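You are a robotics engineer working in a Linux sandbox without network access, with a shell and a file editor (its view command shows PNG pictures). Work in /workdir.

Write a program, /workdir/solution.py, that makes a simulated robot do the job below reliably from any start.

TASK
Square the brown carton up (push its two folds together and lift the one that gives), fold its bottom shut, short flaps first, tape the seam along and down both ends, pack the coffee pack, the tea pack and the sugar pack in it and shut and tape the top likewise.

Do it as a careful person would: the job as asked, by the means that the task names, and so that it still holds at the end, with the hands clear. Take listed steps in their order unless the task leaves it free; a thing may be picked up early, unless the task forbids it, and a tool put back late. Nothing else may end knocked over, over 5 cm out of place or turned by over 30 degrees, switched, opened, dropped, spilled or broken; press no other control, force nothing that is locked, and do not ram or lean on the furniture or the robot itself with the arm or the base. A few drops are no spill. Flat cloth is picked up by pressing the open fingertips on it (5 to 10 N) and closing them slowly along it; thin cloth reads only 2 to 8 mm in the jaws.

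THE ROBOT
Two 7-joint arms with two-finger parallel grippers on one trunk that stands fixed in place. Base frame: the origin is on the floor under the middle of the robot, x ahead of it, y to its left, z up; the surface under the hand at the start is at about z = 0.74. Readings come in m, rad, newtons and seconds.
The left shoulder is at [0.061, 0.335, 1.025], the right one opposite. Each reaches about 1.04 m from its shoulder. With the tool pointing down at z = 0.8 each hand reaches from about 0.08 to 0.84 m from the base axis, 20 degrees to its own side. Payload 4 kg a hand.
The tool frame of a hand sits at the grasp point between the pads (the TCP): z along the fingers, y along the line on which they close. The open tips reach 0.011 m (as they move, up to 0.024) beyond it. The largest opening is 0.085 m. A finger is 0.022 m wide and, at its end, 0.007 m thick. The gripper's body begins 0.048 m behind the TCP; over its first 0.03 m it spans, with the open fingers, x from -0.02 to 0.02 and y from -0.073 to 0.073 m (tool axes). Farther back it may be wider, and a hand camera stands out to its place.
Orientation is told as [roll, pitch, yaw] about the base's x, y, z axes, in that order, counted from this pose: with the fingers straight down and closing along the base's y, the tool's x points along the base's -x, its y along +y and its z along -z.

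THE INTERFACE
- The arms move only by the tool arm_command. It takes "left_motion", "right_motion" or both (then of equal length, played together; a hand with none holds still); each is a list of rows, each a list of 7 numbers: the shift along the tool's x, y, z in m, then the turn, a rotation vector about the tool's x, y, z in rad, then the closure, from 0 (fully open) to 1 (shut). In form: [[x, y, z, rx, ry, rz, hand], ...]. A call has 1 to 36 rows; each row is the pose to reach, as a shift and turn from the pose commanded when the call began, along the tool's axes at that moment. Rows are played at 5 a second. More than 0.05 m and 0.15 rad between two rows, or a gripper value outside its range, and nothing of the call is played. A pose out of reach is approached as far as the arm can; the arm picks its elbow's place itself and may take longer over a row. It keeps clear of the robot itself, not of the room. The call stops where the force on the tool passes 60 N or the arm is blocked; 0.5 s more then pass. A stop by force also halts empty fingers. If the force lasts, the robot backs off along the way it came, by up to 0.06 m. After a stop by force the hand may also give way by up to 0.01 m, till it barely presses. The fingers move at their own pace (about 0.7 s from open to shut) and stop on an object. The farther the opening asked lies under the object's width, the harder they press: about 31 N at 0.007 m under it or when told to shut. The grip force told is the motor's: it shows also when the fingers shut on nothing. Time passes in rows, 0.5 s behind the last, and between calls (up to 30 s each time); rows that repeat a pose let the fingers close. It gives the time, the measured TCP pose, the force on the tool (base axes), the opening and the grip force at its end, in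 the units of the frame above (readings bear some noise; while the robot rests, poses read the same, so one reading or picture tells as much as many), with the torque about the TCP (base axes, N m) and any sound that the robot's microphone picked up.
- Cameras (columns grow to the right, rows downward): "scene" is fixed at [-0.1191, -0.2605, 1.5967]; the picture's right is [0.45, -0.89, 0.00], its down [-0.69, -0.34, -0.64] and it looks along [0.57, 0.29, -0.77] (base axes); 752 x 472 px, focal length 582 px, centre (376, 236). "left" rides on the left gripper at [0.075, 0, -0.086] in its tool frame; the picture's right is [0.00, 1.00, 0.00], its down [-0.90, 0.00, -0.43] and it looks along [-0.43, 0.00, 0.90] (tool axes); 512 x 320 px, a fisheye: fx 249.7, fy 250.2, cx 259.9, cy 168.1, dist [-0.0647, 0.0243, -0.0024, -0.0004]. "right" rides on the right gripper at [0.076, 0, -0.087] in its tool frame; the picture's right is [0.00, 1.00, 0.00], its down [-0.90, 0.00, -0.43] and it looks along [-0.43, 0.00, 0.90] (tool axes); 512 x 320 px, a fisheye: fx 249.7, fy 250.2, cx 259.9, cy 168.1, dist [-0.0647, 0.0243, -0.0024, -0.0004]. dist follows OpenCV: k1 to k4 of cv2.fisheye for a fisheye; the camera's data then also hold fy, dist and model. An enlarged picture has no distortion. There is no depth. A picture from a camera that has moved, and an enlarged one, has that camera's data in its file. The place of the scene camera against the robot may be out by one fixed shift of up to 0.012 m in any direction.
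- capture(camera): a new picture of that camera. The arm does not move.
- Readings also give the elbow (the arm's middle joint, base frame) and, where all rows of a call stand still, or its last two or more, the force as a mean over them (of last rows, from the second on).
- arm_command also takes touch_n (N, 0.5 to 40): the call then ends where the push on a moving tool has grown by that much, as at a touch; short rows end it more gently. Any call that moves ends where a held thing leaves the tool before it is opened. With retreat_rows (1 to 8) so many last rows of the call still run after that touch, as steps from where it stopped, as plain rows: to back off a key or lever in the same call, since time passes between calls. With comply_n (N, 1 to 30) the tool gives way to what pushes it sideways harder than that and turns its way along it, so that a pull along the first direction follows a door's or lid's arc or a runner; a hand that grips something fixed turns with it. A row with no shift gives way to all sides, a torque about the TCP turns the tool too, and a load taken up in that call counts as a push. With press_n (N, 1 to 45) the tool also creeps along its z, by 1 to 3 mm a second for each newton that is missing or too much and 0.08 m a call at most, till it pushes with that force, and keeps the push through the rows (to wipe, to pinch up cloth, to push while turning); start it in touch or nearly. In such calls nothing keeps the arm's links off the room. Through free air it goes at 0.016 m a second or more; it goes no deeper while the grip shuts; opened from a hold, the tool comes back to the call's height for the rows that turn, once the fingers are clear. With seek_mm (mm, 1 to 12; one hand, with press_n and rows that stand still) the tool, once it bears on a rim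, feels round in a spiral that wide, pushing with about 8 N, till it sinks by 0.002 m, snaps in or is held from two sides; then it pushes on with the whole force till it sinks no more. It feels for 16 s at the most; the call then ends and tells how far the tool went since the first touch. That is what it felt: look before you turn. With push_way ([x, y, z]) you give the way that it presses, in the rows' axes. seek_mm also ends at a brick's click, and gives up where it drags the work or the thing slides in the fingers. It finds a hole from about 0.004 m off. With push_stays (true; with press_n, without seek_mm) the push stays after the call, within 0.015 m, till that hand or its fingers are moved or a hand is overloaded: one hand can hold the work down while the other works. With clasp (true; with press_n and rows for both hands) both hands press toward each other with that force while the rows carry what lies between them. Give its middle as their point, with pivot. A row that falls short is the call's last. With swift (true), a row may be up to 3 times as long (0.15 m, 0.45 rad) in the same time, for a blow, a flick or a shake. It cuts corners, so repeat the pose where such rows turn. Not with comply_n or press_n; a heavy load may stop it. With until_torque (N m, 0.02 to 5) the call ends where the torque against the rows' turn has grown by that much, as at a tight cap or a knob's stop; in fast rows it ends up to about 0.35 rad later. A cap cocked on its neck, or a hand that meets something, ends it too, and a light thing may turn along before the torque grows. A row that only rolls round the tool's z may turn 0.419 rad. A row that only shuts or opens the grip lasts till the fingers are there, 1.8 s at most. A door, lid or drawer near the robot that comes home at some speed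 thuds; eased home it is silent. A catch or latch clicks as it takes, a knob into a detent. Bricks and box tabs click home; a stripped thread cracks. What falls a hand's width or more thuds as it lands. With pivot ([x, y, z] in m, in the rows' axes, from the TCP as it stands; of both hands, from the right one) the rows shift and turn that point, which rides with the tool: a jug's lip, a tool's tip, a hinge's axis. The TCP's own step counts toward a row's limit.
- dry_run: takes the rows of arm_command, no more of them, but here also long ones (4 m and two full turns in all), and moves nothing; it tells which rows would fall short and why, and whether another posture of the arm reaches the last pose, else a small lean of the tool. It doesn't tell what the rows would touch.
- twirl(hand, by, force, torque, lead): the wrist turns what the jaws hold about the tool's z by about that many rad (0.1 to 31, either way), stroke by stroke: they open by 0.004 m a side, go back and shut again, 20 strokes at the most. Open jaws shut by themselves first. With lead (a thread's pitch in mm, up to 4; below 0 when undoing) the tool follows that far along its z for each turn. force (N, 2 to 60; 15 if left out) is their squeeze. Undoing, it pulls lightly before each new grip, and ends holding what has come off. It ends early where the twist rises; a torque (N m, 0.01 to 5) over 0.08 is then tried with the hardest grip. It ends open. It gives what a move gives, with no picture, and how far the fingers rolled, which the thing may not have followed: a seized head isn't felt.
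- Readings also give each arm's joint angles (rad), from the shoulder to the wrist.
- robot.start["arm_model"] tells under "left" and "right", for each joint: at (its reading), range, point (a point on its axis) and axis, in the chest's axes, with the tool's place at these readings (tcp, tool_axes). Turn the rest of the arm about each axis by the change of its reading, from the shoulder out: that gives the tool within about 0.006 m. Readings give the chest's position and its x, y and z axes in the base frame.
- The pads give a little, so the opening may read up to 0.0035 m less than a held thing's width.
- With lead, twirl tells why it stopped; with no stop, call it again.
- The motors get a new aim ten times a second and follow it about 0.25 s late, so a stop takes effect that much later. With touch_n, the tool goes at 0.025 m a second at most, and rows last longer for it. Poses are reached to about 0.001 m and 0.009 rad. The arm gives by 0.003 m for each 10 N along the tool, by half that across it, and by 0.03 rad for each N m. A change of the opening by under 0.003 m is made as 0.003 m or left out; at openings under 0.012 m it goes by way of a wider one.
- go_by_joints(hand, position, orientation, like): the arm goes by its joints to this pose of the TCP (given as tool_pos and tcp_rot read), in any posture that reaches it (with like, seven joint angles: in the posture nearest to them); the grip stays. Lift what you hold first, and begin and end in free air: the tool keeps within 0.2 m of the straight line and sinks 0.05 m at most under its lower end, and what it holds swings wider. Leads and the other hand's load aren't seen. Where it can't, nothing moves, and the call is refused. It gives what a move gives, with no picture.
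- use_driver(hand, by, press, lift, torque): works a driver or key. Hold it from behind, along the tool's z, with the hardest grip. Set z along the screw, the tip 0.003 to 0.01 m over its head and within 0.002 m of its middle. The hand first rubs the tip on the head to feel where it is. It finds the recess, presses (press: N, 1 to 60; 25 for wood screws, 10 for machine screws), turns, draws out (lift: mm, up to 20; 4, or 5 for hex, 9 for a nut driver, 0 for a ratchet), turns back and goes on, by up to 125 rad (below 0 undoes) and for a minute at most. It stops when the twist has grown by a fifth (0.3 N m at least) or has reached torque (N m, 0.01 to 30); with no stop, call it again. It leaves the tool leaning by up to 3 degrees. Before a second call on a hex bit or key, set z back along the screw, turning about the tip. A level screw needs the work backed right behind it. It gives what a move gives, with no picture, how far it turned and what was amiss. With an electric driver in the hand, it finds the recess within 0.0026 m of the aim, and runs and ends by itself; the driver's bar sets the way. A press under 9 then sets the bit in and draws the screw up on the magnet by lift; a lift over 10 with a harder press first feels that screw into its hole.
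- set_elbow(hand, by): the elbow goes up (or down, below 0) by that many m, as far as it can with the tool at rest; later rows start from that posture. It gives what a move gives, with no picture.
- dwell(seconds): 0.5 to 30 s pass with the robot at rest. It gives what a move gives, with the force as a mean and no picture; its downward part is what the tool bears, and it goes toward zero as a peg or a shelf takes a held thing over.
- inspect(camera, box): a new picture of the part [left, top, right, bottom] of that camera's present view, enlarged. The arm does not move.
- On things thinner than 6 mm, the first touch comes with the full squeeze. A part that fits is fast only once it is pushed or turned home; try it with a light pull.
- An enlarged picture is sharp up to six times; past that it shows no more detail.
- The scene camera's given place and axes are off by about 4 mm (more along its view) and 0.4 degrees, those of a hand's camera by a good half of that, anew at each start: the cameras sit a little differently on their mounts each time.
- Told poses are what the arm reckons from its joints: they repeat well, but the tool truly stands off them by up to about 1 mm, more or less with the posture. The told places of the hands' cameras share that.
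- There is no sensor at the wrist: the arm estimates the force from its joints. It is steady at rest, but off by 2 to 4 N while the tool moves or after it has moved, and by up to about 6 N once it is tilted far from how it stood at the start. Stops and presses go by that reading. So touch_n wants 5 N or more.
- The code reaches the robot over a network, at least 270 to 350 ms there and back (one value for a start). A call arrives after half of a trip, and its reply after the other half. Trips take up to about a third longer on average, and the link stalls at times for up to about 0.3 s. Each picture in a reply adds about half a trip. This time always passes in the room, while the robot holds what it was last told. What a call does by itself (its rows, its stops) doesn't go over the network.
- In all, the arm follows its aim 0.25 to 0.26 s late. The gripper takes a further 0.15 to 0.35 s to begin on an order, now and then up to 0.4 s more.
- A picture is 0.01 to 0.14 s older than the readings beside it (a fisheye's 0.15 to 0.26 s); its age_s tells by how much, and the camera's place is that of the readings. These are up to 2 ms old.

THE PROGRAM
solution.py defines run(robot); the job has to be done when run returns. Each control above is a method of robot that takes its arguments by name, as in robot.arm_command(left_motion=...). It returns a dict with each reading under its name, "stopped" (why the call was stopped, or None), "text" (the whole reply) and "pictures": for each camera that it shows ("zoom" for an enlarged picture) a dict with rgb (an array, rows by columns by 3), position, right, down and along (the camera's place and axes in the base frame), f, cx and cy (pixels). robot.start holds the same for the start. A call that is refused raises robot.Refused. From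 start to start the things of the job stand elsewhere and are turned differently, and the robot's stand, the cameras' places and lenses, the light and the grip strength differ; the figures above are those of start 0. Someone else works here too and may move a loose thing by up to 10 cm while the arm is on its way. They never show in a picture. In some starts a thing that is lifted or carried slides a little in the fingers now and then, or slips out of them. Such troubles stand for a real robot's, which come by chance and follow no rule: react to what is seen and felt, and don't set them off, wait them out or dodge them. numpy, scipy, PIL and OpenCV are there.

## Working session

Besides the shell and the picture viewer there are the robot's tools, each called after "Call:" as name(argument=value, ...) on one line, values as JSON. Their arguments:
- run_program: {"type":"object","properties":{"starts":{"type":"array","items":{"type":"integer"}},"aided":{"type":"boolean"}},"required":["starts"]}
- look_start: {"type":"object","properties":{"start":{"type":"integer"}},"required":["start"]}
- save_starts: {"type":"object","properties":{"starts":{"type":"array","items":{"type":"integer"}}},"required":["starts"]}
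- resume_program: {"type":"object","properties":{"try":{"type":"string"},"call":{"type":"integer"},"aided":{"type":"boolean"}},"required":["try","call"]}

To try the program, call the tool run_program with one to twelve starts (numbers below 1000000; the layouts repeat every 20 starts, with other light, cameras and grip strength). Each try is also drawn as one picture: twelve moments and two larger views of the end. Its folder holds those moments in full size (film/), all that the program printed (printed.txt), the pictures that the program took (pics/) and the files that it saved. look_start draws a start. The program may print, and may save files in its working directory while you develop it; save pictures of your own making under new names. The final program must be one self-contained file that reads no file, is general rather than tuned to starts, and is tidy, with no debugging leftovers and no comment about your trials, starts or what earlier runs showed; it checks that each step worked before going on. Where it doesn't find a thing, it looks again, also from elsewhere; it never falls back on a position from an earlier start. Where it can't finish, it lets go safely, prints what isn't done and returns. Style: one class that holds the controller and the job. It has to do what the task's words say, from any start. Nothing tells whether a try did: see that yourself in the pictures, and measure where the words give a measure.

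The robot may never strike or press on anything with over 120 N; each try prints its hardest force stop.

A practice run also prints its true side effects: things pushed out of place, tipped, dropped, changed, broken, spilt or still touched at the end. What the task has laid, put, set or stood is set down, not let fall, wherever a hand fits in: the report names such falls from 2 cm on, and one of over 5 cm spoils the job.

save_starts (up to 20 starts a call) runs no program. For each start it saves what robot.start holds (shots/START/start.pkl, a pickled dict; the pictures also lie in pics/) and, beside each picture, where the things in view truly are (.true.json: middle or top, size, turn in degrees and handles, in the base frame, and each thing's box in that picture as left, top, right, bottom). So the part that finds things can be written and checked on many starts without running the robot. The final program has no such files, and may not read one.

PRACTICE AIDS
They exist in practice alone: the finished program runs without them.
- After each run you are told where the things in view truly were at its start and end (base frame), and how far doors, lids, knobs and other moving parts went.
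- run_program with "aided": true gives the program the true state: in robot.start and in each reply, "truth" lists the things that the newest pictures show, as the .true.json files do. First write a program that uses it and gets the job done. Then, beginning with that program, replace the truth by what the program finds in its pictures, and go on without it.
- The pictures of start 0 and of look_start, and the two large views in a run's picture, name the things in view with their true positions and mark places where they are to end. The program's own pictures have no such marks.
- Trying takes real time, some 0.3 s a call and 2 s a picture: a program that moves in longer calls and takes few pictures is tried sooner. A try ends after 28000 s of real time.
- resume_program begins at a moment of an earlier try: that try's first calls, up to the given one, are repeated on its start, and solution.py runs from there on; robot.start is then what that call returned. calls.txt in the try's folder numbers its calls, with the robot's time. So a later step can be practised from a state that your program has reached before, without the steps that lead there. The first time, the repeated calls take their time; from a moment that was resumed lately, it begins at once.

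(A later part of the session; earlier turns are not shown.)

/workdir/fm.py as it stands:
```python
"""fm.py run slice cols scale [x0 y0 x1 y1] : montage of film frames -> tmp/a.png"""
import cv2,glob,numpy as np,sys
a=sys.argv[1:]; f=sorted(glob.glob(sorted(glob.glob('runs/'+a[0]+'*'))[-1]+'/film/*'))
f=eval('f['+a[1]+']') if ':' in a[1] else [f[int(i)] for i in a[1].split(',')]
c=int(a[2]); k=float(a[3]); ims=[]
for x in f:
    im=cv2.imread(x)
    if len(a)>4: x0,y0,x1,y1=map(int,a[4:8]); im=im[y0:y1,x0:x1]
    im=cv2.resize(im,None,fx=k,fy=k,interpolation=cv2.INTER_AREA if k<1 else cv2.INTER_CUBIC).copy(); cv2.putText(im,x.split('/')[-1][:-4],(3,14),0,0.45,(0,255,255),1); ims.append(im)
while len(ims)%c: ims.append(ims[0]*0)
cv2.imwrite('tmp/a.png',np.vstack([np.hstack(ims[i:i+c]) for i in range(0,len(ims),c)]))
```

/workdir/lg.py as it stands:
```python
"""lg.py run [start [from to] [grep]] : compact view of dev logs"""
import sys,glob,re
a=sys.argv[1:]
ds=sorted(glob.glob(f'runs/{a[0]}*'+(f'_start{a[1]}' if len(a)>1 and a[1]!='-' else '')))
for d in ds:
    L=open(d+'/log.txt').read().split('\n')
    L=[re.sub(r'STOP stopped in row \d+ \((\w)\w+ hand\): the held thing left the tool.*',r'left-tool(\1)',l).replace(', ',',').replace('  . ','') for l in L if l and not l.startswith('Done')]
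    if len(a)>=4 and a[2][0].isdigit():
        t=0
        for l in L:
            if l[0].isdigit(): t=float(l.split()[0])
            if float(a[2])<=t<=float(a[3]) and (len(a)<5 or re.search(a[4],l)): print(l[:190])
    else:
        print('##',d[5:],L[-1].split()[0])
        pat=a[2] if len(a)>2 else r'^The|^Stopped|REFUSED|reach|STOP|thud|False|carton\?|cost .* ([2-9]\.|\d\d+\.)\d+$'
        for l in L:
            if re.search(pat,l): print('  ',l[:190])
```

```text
truly, at the start (base frame, m): coffee pack middle [0.494, 0.106, 0.76], turned 6.0 degrees; brown carton inside top [0.535, -0.136, 0.813], turned -115.0 degrees; tea pack middle [0.492, 0.198, 0.759], turned -88.0 degrees; sugar pack middle [0.655, 0.046, 0.756], turned 102.0 degrees; brown carton back bottom flap middle [0.438, -0.245, 0.751], turned to 0.0 degrees (shut 90.0, open 0.0); brown carton back wall middle [0.515, -0.282, 0.751], turned to 178.0 degrees (shut 90.0, open 0.0); brown carton right bottom flap middle [0.428, -0.273, 0.744], turned to -0.0 degrees (shut 90.0, open 0.0); brown carton right wall middle [0.502, -0.309, 0.744], turned to 2.0 degrees (shut 90.0, open 0.0); brown carton back top flap middle [0.593, -0.319, 0.751], turned to 0.0 degrees (shut 90.0, open 0.0); brown carton right top flap middle [0.577, -0.344, 0.744], turned to -0.0 degrees (shut 90.0, open 0.0); brown carton front bottom flap middle [0.498, -0.118, 0.742], turned to 0.0 degrees (shut 90.0, open 0.0); brown carton left bottom flap middle [0.514, -0.093, 0.748], turned to 0.0 degrees (shut 90.0, open 0.0); brown carton left wall middle [0.589, -0.128, 0.748], turned to 2.0 degrees (shut 90.0, open 0.0); brown carton front top flap middle [0.654, -0.193, 0.742], turned to 0.0 degrees (shut 90.0, open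 0.0); brown carton left top flap middle [0.663, -0.164, 0.748], turned to 0.0 degrees (shut 90.0, open 0.0); red tape gun middle [0.524, -0.513, 0.769], turned 5.0 degrees
truly, at the end (base frame, m): brown carton middle [0.521, -0.142, 0.792], turned -91.0 degrees; brown carton left top flap middle [0.452, -0.077, 0.839], turned to 89.7 degrees (shut 90.0, open 0.0); brown carton right top flap middle [0.447, -0.209, 0.839], turned to 89.7 degrees (shut 90.0, open 0.0); brown carton left wall middle [0.452, -0.041, 0.792], turned to 87.6 degrees (shut 90.0, open 0.0); brown carton right wall middle [0.447, -0.245, 0.792], turned to 87.6 degrees (shut 90.0, open 0.0); brown carton front top flap middle [0.486, -0.141, 0.843], turned to 90.0 degrees (shut 90.0, open 0.0); brown carton back top flap middle [0.413, -0.145, 0.843], turned to 89.9 degrees (shut 90.0, open 0.0); brown carton back wall middle [0.378, -0.144, 0.792], turned to 92.4 degrees (shut 90.0, open 0.0); red tape gun middle [0.523, -0.517, 0.769], turned 6.0 degrees
truly, parts that move: brown carton back bottom flap turns from 90 (shut) to 0 (open) degrees: 0 at the start, 0 to 90.3 on the way, 90 at the end; brown carton back wall turns from 90 (shut) to 0 (open) degrees: 178 at the start, 45 to 178 on the way, 92.4 at the end; brown carton right bottom flap turns from 90 (shut) to 0 (open) degrees: -0 at the start, -0 to 149.9 on the way, 89.7 at the end; brown carton right wall turns from 90 (shut) to 0 (open) degrees: 2 at the start, 2 to 135 on the way, 87.6 at the end; brown carton back top flap turns from 90 (shut) to 0 (open) degrees: 0 at the start, -1.5 to 90.8 on the way, 89.9 at the end; brown carton right top flap turns from 90 (shut) to 0 (open) degrees: -0 at the start, -0 to 106.6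 on the way, 89.7 at the end; brown carton front bottom flap turns from 90 (shut) to 0 (open) degrees: 0 at the start, 0 to 90.3 on the way, 90 at the end; brown carton left bottom flap turns from 90 (shut) to 0 (open) degrees: 0 at the start, 0 to 148.7 on the way, 89.7 at the end
all done

start 347: the program ran to its end; ended at 515 s after 184 calls; force stops 1, the hardest at 69 N; side effects: none; picture: runs/077_start347/film.png
truly, at the start (base frame, m): brown carton middle [0.493, -0.123, 0.742], turned -54.0 degrees; coffee pack middle [0.43, 0.086, 0.76], turned -125.0 degrees; brown carton inside top [0.456, -0.149, 0.813], turned -54.0 degrees; tea pack middle [0.608, 0.074, 0.759], turned 173.0 degrees; sugar pack middle [0.652, 0.199, 0.756], turned 62.0 degrees; brown carton back bottom flap middle [0.504, -0.287, 0.751], turned to 0.0 degrees (shut 90.0, open 0.0); brown carton back wall middle [0.574, -0.237, 0.751], turned to 178.0 degrees (shut 90.0, open 0.0); brown carton right bottom flap middle [0.524, -0.31, 0.744], turned to -0.0 degrees (shut 90.0, open 0.0); brown carton front bottom flap middle [0.422, -0.173, 0.742], turned to 0.0 degrees (shut 90.0, open 0.0); brown carton left bottom flap middle [0.408, -0.147, 0.748], turned to 0.0 degrees (shut 90.0, open 0.0); brown carton left wall middle [0.475, -0.099, 0.748], turned to 2.0 degrees (shut 90.0, open 0.0); brown carton back top flap middle [0.644, -0.187, 0.751], turned to 0.0 degrees (shut 90.0, open 0.0); brown carton front top flap middle [0.563, -0.073, 0.742], turned to 0.0 degrees (shut 90.0, open 0.0); brown carton left top flap middle [0.542, -0.051, 0.748], turned to 0.0 degrees (shut 90.0, open 0.0); serving board middle [0.58, 0.415, 0.748], turned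 -90.0 degrees; carton leaflet middle [0.85, -0.133, 0.873], turned -84.0 degrees
truly, at the end (base frame, m): brown carton middle [0.486, -0.197, 0.861], turned 10.0 degrees; coffee pack middle [0.43, 0.086, 0.76], turned -125.0 degrees; brown carton inside top [0.474, -0.126, 0.906], turned 10.0 degrees; tea pack middle [0.617, 0.09, 0.759], turned -180.0 degrees; sugar pack middle [0.652, 0.199, 0.756], turned 62.0 degrees; brown carton front bottom flap middle [0.482, -0.17, 0.935], turned to 50.6 degrees (shut 90.0, open 0.0); brown carton back bottom flap middle [0.473, -0.083, 0.933], turned to 53.2 degrees (shut 90.0, open 0.0); brown carton right bottom flap middle [0.542, -0.113, 0.909], turned to 88.6 degrees (shut 90.0, open 0.0); brown carton left bottom flap middle [0.412, -0.138, 0.909], turned to 88.7 degrees (shut 90.0, open 0.0); brown carton right wall middle [0.578, -0.109, 0.861], turned to 87.5 degrees (shut 90.0, open 0.0); brown carton back wall middle [0.468, -0.055, 0.861], turned to 92.5 degrees (shut 90.0, open 0.0); brown carton left wall middle [0.377, -0.143, 0.861], turned to 87.5 degrees (shut 90.0, open 0.0); brown carton front top flap middle [0.487, -0.198, 0.775], turned to -0.5 degrees (shut 90.0, open 0.0); brown carton back top flap middle [0.469, -0.058, 0.775], turned to 4.8 degrees (shut 90.0, open 0.0); red tape gun middle [0.649, -0.124, 0.769], turned -91.0 degrees; brown carton left top flap middle [0.377, -0.143, 0.779], turned to 0.0 degrees (shut 90.0, open 0.0)
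truly, parts that move: brown carton back bottom flap turns from 90 (shut) to 0 (open) degrees: 0 at the start, 0 to 90.7 on the way, 53.2 at the end; brown carton back wall turns from 90 (shut) to 0 (open) degrees: 178 at the start, 45.8 to 178 on the way, 92.5 at the end; brown carton right bottom flap turns from 90 (shut) to 0 (open) degrees: -0 at the start, -0 to 147.9 on the way, 88.6 at the end; brown carton front bottom flap turns from 90 (shut) to 0 (open) degrees: 0 at the start, 0 to 90.3 on the way, 50.6 at the end; brown carton left bottom flap turns from 90 (shut) to 0 (open) degrees: 0 at the start, 0 to 148.5 on the way, 88.7 at the end; brown carton left wall turns from 90 (shut) to 0 (open) degrees: 2 at the start, 2 to 134.2 on the way, 87.5 at the end; brown carton back top flap turns from 90 (shut) to 0 (open) degrees: 0 at the start, -0.2 to 17.1 on the way, 4.8 at the end; brown carton front top flap turns from 90 (shut) to 0 (open) degrees: 0 at the start, -1.2 to 1.5 on the way, -0.5 at the end
The hands look for the tape gun, because the right hand lost what it held.
Stopped, because stopped in row 2 (right hand): the force on the tool passed its limit at 69 N (the readings are from after the stop); the commanded pose is now the measured one. Not done: tape the bo

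start 348: the program ran to its end; ended at 1602 s after 561 calls; force stops 0; side effects: none; picture: runs/077_start348/film.png
truly, at the start (base frame, m): coffee pack middle [0.409, 0.087, 0.76], turned 87.0 degrees; brown carton inside top [0.507, -0.075, 0.813], turned -81.0 degrees; tea pack middle [0.469, 0.196, 0.759], turned -149.0 degrees; sugar pack middle [0.679, 0.097, 0.756], turned -84.0 degrees; brown carton back bottom flap middle [0.489, -0.22, 0.751], turned to 0.0 degrees (shut 90.0, open 0.0); brown carton back wall middle [0.574, -0.206, 0.751], turned to 178.0 degrees (shut 90.0, open 0.0); brown carton front bottom flap middle [0.466, -0.082, 0.742], turned to 0.0 degrees (shut 90.0, open 0.0); brown carton left bottom flap middle [0.465, -0.051, 0.748], turned to 0.0 degrees (shut 90.0, open 0.0); brown carton left wall middle [0.546, -0.038, 0.748], turned to 2.0 degrees (shut 90.0, open 0.0); brown carton back top flap middle [0.659, -0.192, 0.751], turned to 0.0 degrees (shut 90.0, open 0.0); brown carton front top flap middle [0.636, -0.054, 0.742], turned to 0.0 degrees (shut 90.0, open 0.0); brown carton left top flap middle [0.628, -0.025, 0.748], turned to 0.0 degrees (shut 90.0, open 0.0); red tape gun middle [0.555, -0.404, 0.769], turned 26.0 degrees; carton leaflet middle [0.834, -0.135, 0.873], turned -90.0 degrees; serving board middle [0.53, 0.465, 0.748], turned -90.0 degrees
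truly, at the end (base frame, m): brown carton middle [0.522, -0.026, 0.792], turned -91.0 degrees; brown carton right top flap middle [0.449, -0.093, 0.839], turned to 89.9 degrees (shut 90.0, open 0.0); brown carton left top flap middle [0.452, 0.039, 0.839], turned to 89.9 degrees (shut 90.0, open 0.0); brown carton right wall middle [0.449, -0.129, 0.792], turned to 88.5 degrees (shut 90.0, open 0.0); brown carton left wall middle [0.452, 0.075, 0.792], turned to 88.5 degrees (shut 90.0, open 0.0); brown carton back top flap middle [0.414, -0.028, 0.843], turned to 90.2 degrees (shut 90.0, open 0.0); brown carton front top flap middle [0.487, -0.026, 0.843], turned to 90.2 degrees (shut 90.0, open 0.0); brown carton back wall middle [0.379, -0.027, 0.792], turned to 91.5 degrees (shut 90.0, open 0.0); red tape gun middle [0.553, -0.406, 0.769], turned 26.0 degrees
truly, parts that move: brown carton back bottom flap turns from 90 (shut) to 0 (open) degrees: 0 at the start, 0 to 90.3 on the way, 90 at the end; brown carton back wall turns from 90 (shut) to 0 (open) degrees: 178 at the start, 45 to 178 on the way, 91.5 at the end; brown carton front bottom flap turns from 90 (shut) to 0 (open) degrees: 0 at the start, 0 to 90.3 on the way, 90 at the end; brown carton left bottom flap turns from 90 (shut) to 0 (open) degrees: 0 at the start, 0 to 148.5 on the way, 89.7 at the end; brown carton left wall turns from 90 (shut) to 0 (open) degrees: 2 at the start, 2 to 135 on the way, 88.5 at the end; brown carton back top flap turns from 90 (shut) to 0 (open) degrees: 0 at the start, -0.3 to 91.1 on the way, 90.2 at the end; brown carton front top flap turns from 90 (shut) to 0 (open) degrees: 0 at the start, -0.4 to 90.3 on the way, 90.2 at the end; brown carton left top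 flap turns from 90 (shut) to 0 (open) degrees: 0 at the start, 0 to 105.2 on the way, 89.9 at the end
all done

start 349: the program ran to its end; ended at 1798 s after 639 calls; force stops 0; side effects: none; picture: runs/077_start349/film.png
truly, at the start (base frame, m): brown carton middle [0.442, -0.033, 0.742], turned -54.0 degrees; coffee pack middle [0.518, 0.15, 0.76], turned -46.0 degrees; brown carton inside top [0.406, -0.059, 0.813], turned -54.0 degrees; tea pack middle [0.654, 0.247, 0.759], turned 115.0 degrees; sugar pack middle [0.639, 0.12, 0.756], turned 24.0 degrees; brown carton back wall middle [0.524, -0.146, 0.751], turned to 178.0 degrees (shut 90.0, open 0.0); brown carton right wall middle [0.542, -0.17, 0.744], turned to 2.0 degrees (shut 90.0, open 0.0); brown carton back bottom flap middle [0.455, -0.196, 0.751], turned to 0.0 degrees (shut 90.0, open 0.0); brown carton back top flap middle [0.594, -0.095, 0.751], turned to 0.0 degrees (shut 90.0, open 0.0); brown carton right bottom flap middle [0.476, -0.218, 0.744], turned to -0.0 degrees (shut 90.0, open 0.0); brown carton right top flap middle [0.609, -0.121, 0.744], turned to -0.0 degrees (shut 90.0, open 0.0); brown carton left wall middle [0.424, -0.008, 0.748], turned to 2.0 degrees (shut 90.0, open 0.0); brown carton front bottom flap middle [0.372, -0.084, 0.742], turned to 0.0 degrees (shut 90.0, open 0.0); brown carton front top flap middle [0.511, 0.018, 0.742], turned to 0.0 degrees (shut 90.0, open 0.0); brown carton left bottom flap middle [0.357, -0.057, 0.748], turned to 0.0 degrees (shut 90.0, open 0.0); brown carton left top flap middle [0.491, 0.04, 0.748], turned to 0.0 degrees (shut 90.0, open 0.0)
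truly, at the end (base frame, m): brown carton middle [0.521, -0.086, 0.792], turned -91.0 degrees; brown carton right top flap middle [0.448, -0.151, 0.839], turned to 89.9 degrees (shut 90.0, open 0.0); brown carton left top flap middle [0.451, -0.019, 0.839], turned to 89.9 degrees (shut 90.0, open 0.0); brown carton right wall middle [0.447, -0.187, 0.792], turned to 89.0 degrees (shut 90.0, open 0.0); brown carton left wall middle [0.451, 0.017, 0.792], turned to 89.0 degrees (shut 90.0, open 0.0); brown carton back top flap middle [0.413, -0.086, 0.843], turned to 90.2 degrees (shut 90.0, open 0.0); brown carton front top flap middle [0.486, -0.085, 0.843], turned to 90.2 degrees (shut 90.0, open 0.0); brown carton back wall middle [0.378, -0.085, 0.792], turned to 91.0 degrees (shut 90.0, open 0.0); red tape gun middle [0.604, -0.447, 0.769], turned -6.0 degrees
truly, parts that move: brown carton back wall turns from 90 (shut) to 0 (open) degrees: 178 at the start, 45 to 178 on the way, 91 at the end; brown carton right wall turns from 90 (shut) to 0 (open) degrees: 2 at the start, 2 to 135 on the way, 89 at the end; brown carton back bottom flap turns from 90 (shut) to 0 (open) degrees: 0 at the start, 0 to 90.3 on the way, 90 at the end; brown carton back top flap turns from 90 (shut) to 0 (open) degrees: 0 at the start, -1.1 to 91.2 on the way, 90.2 at the end; brown carton right bottom flap turns from 90 (shut) to 0 (open) degrees: -0 at the start, -0 to 149.2 on the way, 89.7 at the end; brown carton right top flap turns from 90 (shut) to 0 (open) degrees: -0 at the start, -0 to 105.9 on the way, 89.9 at the end; brown carton left wall turns from 90 (shut) to 0 (open) degrees: 2 at the start, 2 to 135 on the way, 89 at the end; brown carton front bottom flap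 turns from 90 (shut) to 0 (open) degrees: 0 at the start, 0 to 90.3 on the way, 90 at the end
The hands look for the tape gun, because the right hand lost what it held.

start 350: the program ran to its end; ended at 1598 s after 556 calls; force stops 0; side effects: none; picture: runs/077_start350/film.png
truly, at the start (base frame, m): brown carton middle [0.411, -0.113, 0.742], turned -87.0 degrees; coffee pack middle [0.395, 0.167, 0.76], turned 95.0 degrees; brown carton inside top [0.366, -0.115, 0.813], turned -87.0 degrees; tea pack middle [0.556, 0.083, 0.759], turned 105.0 degrees; sugar pack middle [0.683, 0.17, 0.756], turned 131.0 degrees; brown carton back top flap middle [0.504, -0.248, 0.751], turned to 0.0 degrees (shut 90.0, open 0.0); brown carton back wall middle [0.418, -0.253, 0.751], turned to 178.0 degrees (shut 90.0, open 0.0); brown carton front top flap middle [0.497, -0.108, 0.742], turned to 0.0 degrees (shut 90.0, open 0.0); brown carton left top flap middle [0.491, -0.078, 0.748], turned to 0.0 degrees (shut 90.0, open 0.0); brown carton left wall middle [0.409, -0.083, 0.748], turned to 2.0 degrees (shut 90.0, open 0.0); carton leaflet middle [0.783, -0.196, 0.873], turned -81.0 degrees; brown carton back bottom flap middle [0.332, -0.257, 0.751], turned to 0.0 degrees (shut 90.0, open 0.0); brown carton front bottom flap middle [0.324, -0.117, 0.742], turned to 0.0 degrees (shut 90.0, open 0.0); brown carton left bottom flap middle [0.327, -0.087, 0.748], turned to 0.0 degrees (shut 90.0, open 0.0); serving board middle [0.53, 0.415, 0.748], turned -90.0 degrees
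truly, at the end (base frame, m): brown carton middle [0.521, -0.148, 0.792], turned -91.0 degrees; brown carton right top flap middle [0.449, -0.211, 0.839], turned to 89.8 degrees (shut 90.0, open 0.0); brown carton left top flap middle [0.45, -0.079, 0.839], turned to 89.8 degrees (shut 90.0, open 0.0); brown carton right wall middle [0.447, -0.247, 0.792], turned to 91.2 degrees (shut 90.0, open 0.0); brown carton left wall middle [0.451, -0.043, 0.792], turned to 91.2 degrees (shut 90.0, open 0.0); brown carton front top flap middle [0.485, -0.147, 0.843], turned to 90.2 degrees (shut 90.0, open 0.0); brown carton back top flap middle [0.413, -0.142, 0.843], turned to 90.2 degrees (shut 90.0, open 0.0); brown carton back wall middle [0.378, -0.142, 0.792], turned to 88.8 degrees (shut 90.0, open 0.0); red tape gun middle [0.619, -0.525, 0.769], turned 7.0 degrees
truly, parts that move: brown carton back top flap turns from 90 (shut) to 0 (open) degrees: 0 at the start, -0.1 to 91 on the way, 90.2 at the end; brown carton back wall turns from 90 (shut) to 0 (open) degrees: 178 at the start, 45 to 178 on the way, 88.8 at the end; brown carton front top flap turns from 90 (shut) to 0 (open) degrees: 0 at the start, -0.7 to 90.3 on the way, 90.2 at the end; brown carton left top flap turns from 90 (shut) to 0 (open) degrees: 0 at the start, 0 to 105.2 on the way, 89.8 at the end; brown carton left wall turns from 90 (shut) to 0 (open) degrees: 2 at the start, 2 to 135 on the way, 91.2 at the end; brown carton back bottom flap turns from 90 (shut) to 0 (open) degrees: 0 at the start, 0 to 90.3 on the way, 90 at the end; brown carton front bottom flap turns from 90 (shut) to 0 (open) degrees: 0 at the start, 0 to 90.3 on the way, 90 at the end; brown carton left bottom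 flap turns from 90 (shut) to 0 (open) degrees: 0 at the start, 0 to 148.5 on the way, 89.7 at the end
The sugar slipped out of the hand; looking for it.

start 351: the program ran to its end; ended at 1724 s after 599 calls; force stops 0; side effects: none; picture: runs/077_start351/film.png
truly, at the start (base frame, m): brown carton middle [0.643, -0.139, 0.742], turned -131.0 degrees; coffee pack middle [0.476, 0.045, 0.76], turned -29.0 degrees; brown carton inside top [0.609, -0.109, 0.813], turned -131.0 degrees; tea pack middle [0.638, 0.101, 0.759], turned -83.0 degrees; sugar pack middle [0.743, 0.047, 0.756], turned 76.0 degrees; brown carton back bottom flap middle [0.485, -0.187, 0.751], turned to 0.0 degrees (shut 90.0, open 0.0); brown carton back wall middle [0.55, -0.244, 0.751], turned to 178.0 degrees (shut 90.0, open 0.0); brown carton right bottom flap middle [0.469, -0.212, 0.744], turned to -0.0 degrees (shut 90.0, open 0.0); brown carton back top flap middle [0.615, -0.301, 0.751], turned to 0.0 degrees (shut 90.0, open 0.0); brown carton front bottom flap middle [0.578, -0.082, 0.742], turned to 0.0 degrees (shut 90.0, open 0.0); brown carton left bottom flap middle [0.6, -0.062, 0.748], turned to 0.0 degrees (shut 90.0, open 0.0); brown carton left wall middle [0.662, -0.116, 0.748], turned to 2.0 degrees (shut 90.0, open 0.0); brown carton front top flap middle [0.708, -0.196, 0.742], turned to 0.0 degrees (shut 90.0, open 0.0); brown carton left top flap middle [0.724, -0.17, 0.748], turned to 0.0 degrees (shut 90.0, open 0.0); red tape gun middle [0.599, -0.511, 0.769], turned 10.0 degrees; serving board middle [0.63, 0.365, 0.748], turned -90.0 degrees
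truly, at the end (base frame, m): brown carton middle [0.609, -0.07, 0.792], turned -91.0 degrees; brown carton right top flap middle [0.536, -0.135, 0.839], turned to 89.7 degrees (shut 90.0, open 0.0); brown carton left top flap middle [0.538, -0.003, 0.839], turned to 89.7 degrees (shut 90.0, open 0.0); brown carton right wall middle [0.536, -0.171, 0.792], turned to 89.8 degrees (shut 90.0, open 0.0); brown carton back top flap middle [0.501, -0.069, 0.843], turned to 90.0 degrees (shut 90.0, open 0.0); brown carton left wall middle [0.538, 0.033, 0.792], turned to 89.8 degrees (shut 90.0, open 0.0); brown carton front top flap middle [0.573, -0.069, 0.843], turned to 90.0 degrees (shut 90.0, open 0.0); brown carton back wall middle [0.465, -0.069, 0.792], turned to 90.2 degrees (shut 90.0, open 0.0); red tape gun middle [0.601, -0.513, 0.769], turned 11.0 degrees; serving board middle [0.63, 0.365, 0.748], turned -90.0 degrees
truly, parts that move: brown carton back bottom flap turns from 90 (shut) to 0 (open) degrees: 0 at the start, 0 to 90.3 on the way, 90 at the end; brown carton back wall turns from 90 (shut) to 0 (open) degrees: 178 at the start, 45 to 178 on the way, 90.2 at the end; brown carton right bottom flap turns from 90 (shut) to 0 (open) degrees: -0 at the start, -0 to 148.9 on the way, 89.7 at the end; brown carton back top flap turns from 90 (shut) to 0 (open) degrees: 0 at the start, -0.3 to 91 on the way, 90 at the end; brown carton front bottom flap turns from 90 (shut) to 0 (open) degrees: 0 at the start, 0 to 90.3 on the way, 90 at the end; brown carton left bottom flap turns from 90 (shut) to 0 (open) degrees: 0 at the start, 0 to 146.9 on the way, 89.7 at the end; brown carton left wall turns from 90 (shut) to 0 (open) degrees: 2 at the start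, 2 to 135 on the way, 89.8 at the end; brown carton front top flap turns from 90 (shut) to 0 (open) degrees: 0 at the start, -0.6 to 90.2 on the way, 90 at the end
all done

start 353: the program ran to its end; ended at 1608 s after 548 calls; force stops 0; side effects: none; picture: runs/077_start353/film.png
truly, at the start (base frame, m): brown carton middle [0.538, -0.103, 0.742], turned -110.0 degrees; coffee pack middle [0.442, 0.057, 0.76], turned -172.0 degrees; brown carton inside top [0.496, -0.088, 0.813], turned -110.0 degrees; tea pack middle [0.487, 0.193, 0.759], turned 65.0 degrees; sugar pack middle [0.678, 0.146, 0.756], turned -170.0 degrees; brown carton back wall middle [0.49, -0.235, 0.751], turned to 178.0 degrees (shut 90.0, open 0.0); brown carton right wall middle [0.48, -0.263, 0.744], turned to 2.0 degrees (shut 90.0, open 0.0); brown carton back top flap middle [0.571, -0.264, 0.751], turned to 0.0 degrees (shut 90.0, open 0.0); brown carton back bottom flap middle [0.409, -0.205, 0.751], turned to 0.0 degrees (shut 90.0, open 0.0); brown carton right top flap middle [0.557, -0.291, 0.744], turned to -0.0 degrees (shut 90.0, open 0.0); brown carton right bottom flap middle [0.402, -0.235, 0.744], turned to -0.0 degrees (shut 90.0, open 0.0); brown carton left wall middle [0.548, -0.075, 0.748], turned to 2.0 degrees (shut 90.0, open 0.0); brown carton front top flap middle [0.619, -0.133, 0.742], turned to 0.0 degrees (shut 90.0, open 0.0); brown carton front bottom flap middle [0.457, -0.074, 0.742], turned to 0.0 degrees (shut 90.0, open 0.0); serving board middle [0.53, 0.415, 0.748], turned -90.0 degrees; brown carton left top flap middle [0.626, -0.103, 0.748], turned to 0.0 degrees (shut 90.0, open 0.0)
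truly, at the end (base frame, m): brown carton middle [0.522, -0.076, 0.792], turned -91.0 degrees; brown carton right top flap middle [0.448, -0.142, 0.839], turned to 89.8 degrees (shut 90.0, open 0.0); brown carton left top flap middle [0.451, -0.01, 0.839], turned to 89.8 degrees (shut 90.0, open 0.0); brown carton right wall middle [0.448, -0.178, 0.792], turned to 88.7 degrees (shut 90.0, open 0.0); brown carton left wall middle [0.451, 0.026, 0.792], turned to 88.7 degrees (shut 90.0, open 0.0); brown carton back top flap middle [0.414, -0.077, 0.843], turned to 90.2 degrees (shut 90.0, open 0.0); brown carton front top flap middle [0.486, -0.075, 0.843], turned to 90.2 degrees (shut 90.0, open 0.0); brown carton back wall middle [0.378, -0.076, 0.792], turned to 91.3 degrees (shut 90.0, open 0.0); red tape gun middle [0.496, -0.449, 0.769], turned 19.0 degrees
truly, parts that move: brown carton back wall turns from 90 (shut) to 0 (open) degrees: 178 at the start, 45 to 178 on the way, 91.3 at the end; brown carton right wall turns from 90 (shut) to 0 (open) degrees: 2 at the start, 2 to 135 on the way, 88.7 at the end; brown carton back top flap turns from 90 (shut) to 0 (open) degrees: 0 at the start, -0.2 to 90.7 on the way, 90.2 at the end; brown carton back bottom flap turns from 90 (shut) to 0 (open) degrees: 0 at the start, 0 to 90.3 on the way, 90 at the end; brown carton right top flap turns from 90 (shut) to 0 (open) degrees: -0 at the start, -0 to 106.5 on the way, 89.8 at the end; brown carton right bottom flap turns from 90 (shut) to 0 (open) degrees: -0 at the start, -0 to 148.7 on the way, 89.7 at the end; brown carton left wall turns from 90 (shut) to 0 (open) degrees: 2 at the start, 2 to 135 on the way, 88.7 at the end; brown carton front top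 flap turns from 90 (shut) to 0 (open) degrees: 0 at the start, -1.3 to 90.3 on the way, 90.2 at the end
all done

start 355: the program ran to its end; ended at 1636 s after 563 calls; force stops 0; side effects: none; picture: runs/077_start355/film.png
truly, at the start (base frame, m): brown carton middle [0.444, -0.155, 0.742], turned -100.0 degrees; coffee pack middle [0.368, 0.005, 0.76], turned 171.0 degrees; brown carton inside top [0.4, -0.147, 0.813], turned -100.0 degrees; tea pack middle [0.556, 0.065, 0.759], turned -80.0 degrees; sugar pack middle [0.346, 0.099, 0.756], turned 10.0 degrees; brown carton back top flap middle [0.505, -0.307, 0.751], turned to 0.0 degrees (shut 90.0, open 0.0); brown carton back wall middle [0.42, -0.292, 0.751], turned to 178.0 degrees (shut 90.0, open 0.0); red tape gun middle [0.466, -0.589, 0.769], turned 12.0 degrees; brown carton right bottom flap middle [0.334, -0.308, 0.744], turned to -0.0 degrees (shut 90.0, open 0.0); carton leaflet middle [0.752, -0.384, 0.873], turned -89.0 degrees; brown carton back bottom flap middle [0.335, -0.278, 0.751], turned to 0.0 degrees (shut 90.0, open 0.0); brown carton front top flap middle [0.529, -0.169, 0.742], turned to 0.0 degrees (shut 90.0, open 0.0); brown carton left top flap middle [0.53, -0.139, 0.748], turned to 0.0 degrees (shut 90.0, open 0.0); brown carton left wall middle [0.449, -0.125, 0.748], turned to 2.0 degrees (shut 90.0, open 0.0); brown carton front bottom flap middle [0.359, -0.14, 0.742], turned to 0.0 degrees (shut 90.0, open 0.0); serving board middle [0.48, 0.315, 0.748], turned -90.0 degrees
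truly, at the end (base frame, m): brown carton middle [0.51, -0.154, 0.792], turned -92.0 degrees; brown carton right top flap middle [0.437, -0.218, 0.839], turned to 89.7 degrees (shut 90.0, open 0.0); brown carton left top flap middle [0.44, -0.086, 0.839], turned to 89.7 degrees (shut 90.0, open 0.0); brown carton right wall middle [0.435, -0.254, 0.792], turned to 90.1 degrees (shut 90.0, open 0.0); brown carton left wall middle [0.441, -0.05, 0.792], turned to 90.1 degrees (shut 90.0, open 0.0); brown carton front top flap middle [0.475, -0.153, 0.843], turned to 90.0 degrees (shut 90.0, open 0.0); brown carton back top flap middle [0.402, -0.151, 0.843], turned to 89.9 degrees (shut 90.0, open 0.0); brown carton back wall middle [0.367, -0.15, 0.792], turned to 89.9 degrees (shut 90.0, open 0.0); red tape gun middle [0.465, -0.592, 0.769], turned 13.0 degrees; carton leaflet middle [0.752, -0.384, 0.873], turned -89.0 degrees; serving board middle [0.48, 0.315, 0.748], turned -90.0 degrees
truly, parts that move: brown carton back top flap turns from 90 (shut) to 0 (open) degrees: 0 at the start, -0.7 to 91.3 on the way, 89.9 at the end; brown carton back wall turns from 90 (shut) to 0 (open) degrees: 178 at the start, 45 to 178 on the way, 89.9 at the end; brown carton right bottom flap turns from 90 (shut) to 0 (open) degrees: -0 at the start, -0 to 149.8 on the way, 89.7 at the end; brown carton back bottom flap turns from 90 (shut) to 0 (open) degrees: 0 at the start, 0 to 90.3 on the way, 90 at the end; brown carton front top flap turns from 90 (shut) to 0 (open) degrees: 0 at the start, -1.3 to 90.3 on the way, 90 at the end; brown carton left top flap turns from 90 (shut) to 0 (open) degrees: 0 at the start, 0 to 105.5 on the way, 89.7 at the end; brown carton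 left wall turns from 90 (shut) to 0 (open) degrees: 2 at the start, 2 to 135 on the way, 90.1 at the end; brown carton front bottom flap turns from 90 (shut) to 0 (open) degrees: 0 at the start, 0 to 90.3 on the way, 90 at the end
all done

start 358: the program ran to its end; ended at 1792 s after 659 calls; force stops 0; side effects: none; picture: runs/077_start358/film.png
truly, at the start (base frame, m): brown carton middle [0.442, -0.145, 0.742], turned -87.0 degrees; coffee pack middle [0.277, 0.098, 0.76], turned 50.0 degrees; brown carton inside top [0.398, -0.147, 0.813], turned -87.0 degrees; tea pack middle [0.392, 0.074, 0.759], turned 136.0 degrees; sugar pack middle [0.576, 0.069, 0.756], turned 178.0 degrees; brown carton back wall middle [0.449, -0.284, 0.751], turned to 178.0 degrees (shut 90.0, open 0.0); brown carton back bottom flap middle [0.363, -0.289, 0.751], turned to 0.0 degrees (shut 90.0, open 0.0); brown carton back top flap middle [0.535, -0.28, 0.751], turned to 0.0 degrees (shut 90.0, open 0.0); carton leaflet middle [0.701, -0.279, 0.873], turned -91.0 degrees; red tape gun middle [0.423, -0.515, 0.769], turned -9.0 degrees; brown carton left wall middle [0.441, -0.115, 0.748], turned to 2.0 degrees (shut 90.0, open 0.0); brown carton front bottom flap middle [0.356, -0.149, 0.742], turned to 0.0 degrees (shut 90.0, open 0.0); brown carton front top flap middle [0.529, -0.14, 0.742], turned to 0.0 degrees (shut 90.0, open 0.0); brown carton left bottom flap middle [0.358, -0.119, 0.748], turned to 0.0 degrees (shut 90.0, open 0.0); brown carton left top flap middle [0.523, -0.111, 0.748], turned to 0.0 degrees (shut 90.0, open 0.0); serving board middle [0.43, 0.365, 0.748], turned -90.0 degrees
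truly, at the end (base frame, m): brown carton middle [0.466, -0.167, 0.792], turned -91.0 degrees; brown carton right top flap middle [0.393, -0.233, 0.839], turned to 89.9 degrees (shut 90.0, open 0.0); brown carton left top flap middle [0.395, -0.101, 0.839], turned to 89.9 degrees (shut 90.0, open 0.0); brown carton right wall middle [0.393, -0.269, 0.792], turned to 89.2 degrees (shut 90.0, open 0.0); brown carton left wall middle [0.395, -0.065, 0.792], turned to 89.2 degrees (shut 90.0, open 0.0); brown carton back top flap middle [0.358, -0.168, 0.843], turned to 90.2 degrees (shut 90.0, open 0.0); brown carton front top flap middle [0.43, -0.166, 0.843], turned to 90.2 degrees (shut 90.0, open 0.0); red tape gun middle [0.426, -0.521, 0.769], turned -10.0 degrees; brown carton back wall middle [0.322, -0.167, 0.792], turned to 90.8 degrees (shut 90.0, open 0.0); carton leaflet middle [0.701, -0.279, 0.873], turned -91.0 degrees
truly, parts that move: brown carton back wall turns from 90 (shut) to 0 (open) degrees: 178 at the start, 45 to 178 on the way, 90.8 at the end; brown carton back bottom flap turns from 90 (shut) to 0 (open) degrees: 0 at the start, 0 to 90.3 on the way, 90 at the end; brown carton back top flap turns from 90 (shut) to 0 (open) degrees: 0 at the start, -0.3 to 91.3 on the way, 90.2 at the end; brown carton left wall turns from 90 (shut) to 0 (open) degrees: 2 at the start, 2 to 135 on the way, 89.2 at the end; brown carton front bottom flap turns from 90 (shut) to 0 (open) degrees: 0 at the start, 0 to 90.3 on the way, 90 at the end; brown carton front top flap turns from 90 (shut) to 0 (open) degrees: 0 at the start, -0.2 to 90.3 on the way, 90.2 at the end; brown carton left bottom flap turns from 90 (shut) to 0 (open) degrees: 0 at the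 start, 0 to 145.9 on the way, 89.7 at the end; brown carton left top flap turns from 90 (shut) to 0 (open) degrees: 0 at the start, 0 to 105.5 on the way, 89.9 at the end
The hands look for the tape gun, because the right hand lost what it held.
```

```bash
cd /workdir; python3 lg.py 077 347 405 530 | cut -c1-200; python3 fm.py 077_start347 8:12 2 0.8
```

```text
405 carton [0.4825,-0.1147,-0.0025] [0.95,0.65,0.71,0.73,0.69,0.64] true [0.485,-0.187,0.861] 0 bw=90 lbf=89 lw=90 rbf=88 rw=90
413 fold_long l[0.4831,-0.0046,0.9755] F[-0.2,-0.4,-0.4] w0.04 r[0.4824,-0.2249,0.9749] F[0.6,-1.0,0.9] w0.0403
416 fold_long l[0.4839,-0.0759,0.9385] F[0.7,2.0,7.0] w0.0403 r[0.4833,-0.1538,0.9379] F[-0.7,-5.6,8.2] w0.0409
421 fold_long l[0.4839,-0.0761,0.9383] F[0.6,2.0,7.1] w0.0403 r[0.4834,-0.1537,0.9377] F[-0.5,-5.4,8.1] w0.0409
423 == step 4 cpu 15
431 carton [0.4836,-0.115,0.0016] [0.94,0.66,0.69,0.72,0.7,0.65] true [0.485,-0.187,0.861] 0 bbf=52 bw=90 fbf=52 lbf=89 lw=90 rbf=88
440 find gun True [0.717,-0.504,0.153] [1.0,0.21] err [2.2,-0.1] -0.3
447 grip_gun r[0.6524,-0.5415,0.8703] F[-1.1,-0.2,-1.3] w0.0499
449 grip_gun r[0.6517,-0.5418,0.8249] F[1.1,1.3,-0.7] w0.0499
452 grip_gun r[0.6524,-0.5409,0.769] F[-1.2,1.4,-1.5] w0.0499
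453 grip True 0.022 0.0
453 hub [ 68.8 -25.  -25.6] T [-0.3  -0.45 -0.21] grip 21.7
457 tape l[0.4258,-0.1166,0.9363] F[-1.7,-0.7,12.2] w0.0527
465 tape r[0.5051,-0.4465,0.9501] F[1.9,-3.9,-5.4] w0.022
465 hub [ 68.7 -25.  -22.1] T [-0.7  -0.32 -0.15] grip 21.9
470 tape r[0.6449,-0.1253,0.951] F[1.8,-2.1,-0.3] w0.0099 ! left-tool(r)
The hands look for the tape gun,because the right hand lost what it held.
473 rise l[0.4264,-0.1166,1.0303] F[0.3,1.7,0.3] w0.0583 r[0.6165,-0.1215,1.0385] F[2.2,-1.6,-0.4] w0.0605 ! left-tool(l)
497 find gun True [0.646,-0.165,-1.628] [0.71,0.23,0.19] err [-1.1,-2.1] -0.3
509 find gun True [0.645,-0.163,-1.619] [1.0,0.19] err [-1.3,0.4] 0.2
511 grip_gun r[0.6237,-0.0886,0.8985] F[-4.1,1.3,38.2] w0.0775
512 grip_gun r[0.6343,-0.089,0.9046] F[-0.6,-0.8,10.6] w0.0617 ! STOP stopped in row 2 (right hand): the force on the tool passed its limit at 69 N (the readings are from after the
Stopped,because stopped in row 2 (right hand): the force on the tool passed its limit at 69 N (the readings are from after the stop); the commanded pose is now the measured one. Not done: ta
```

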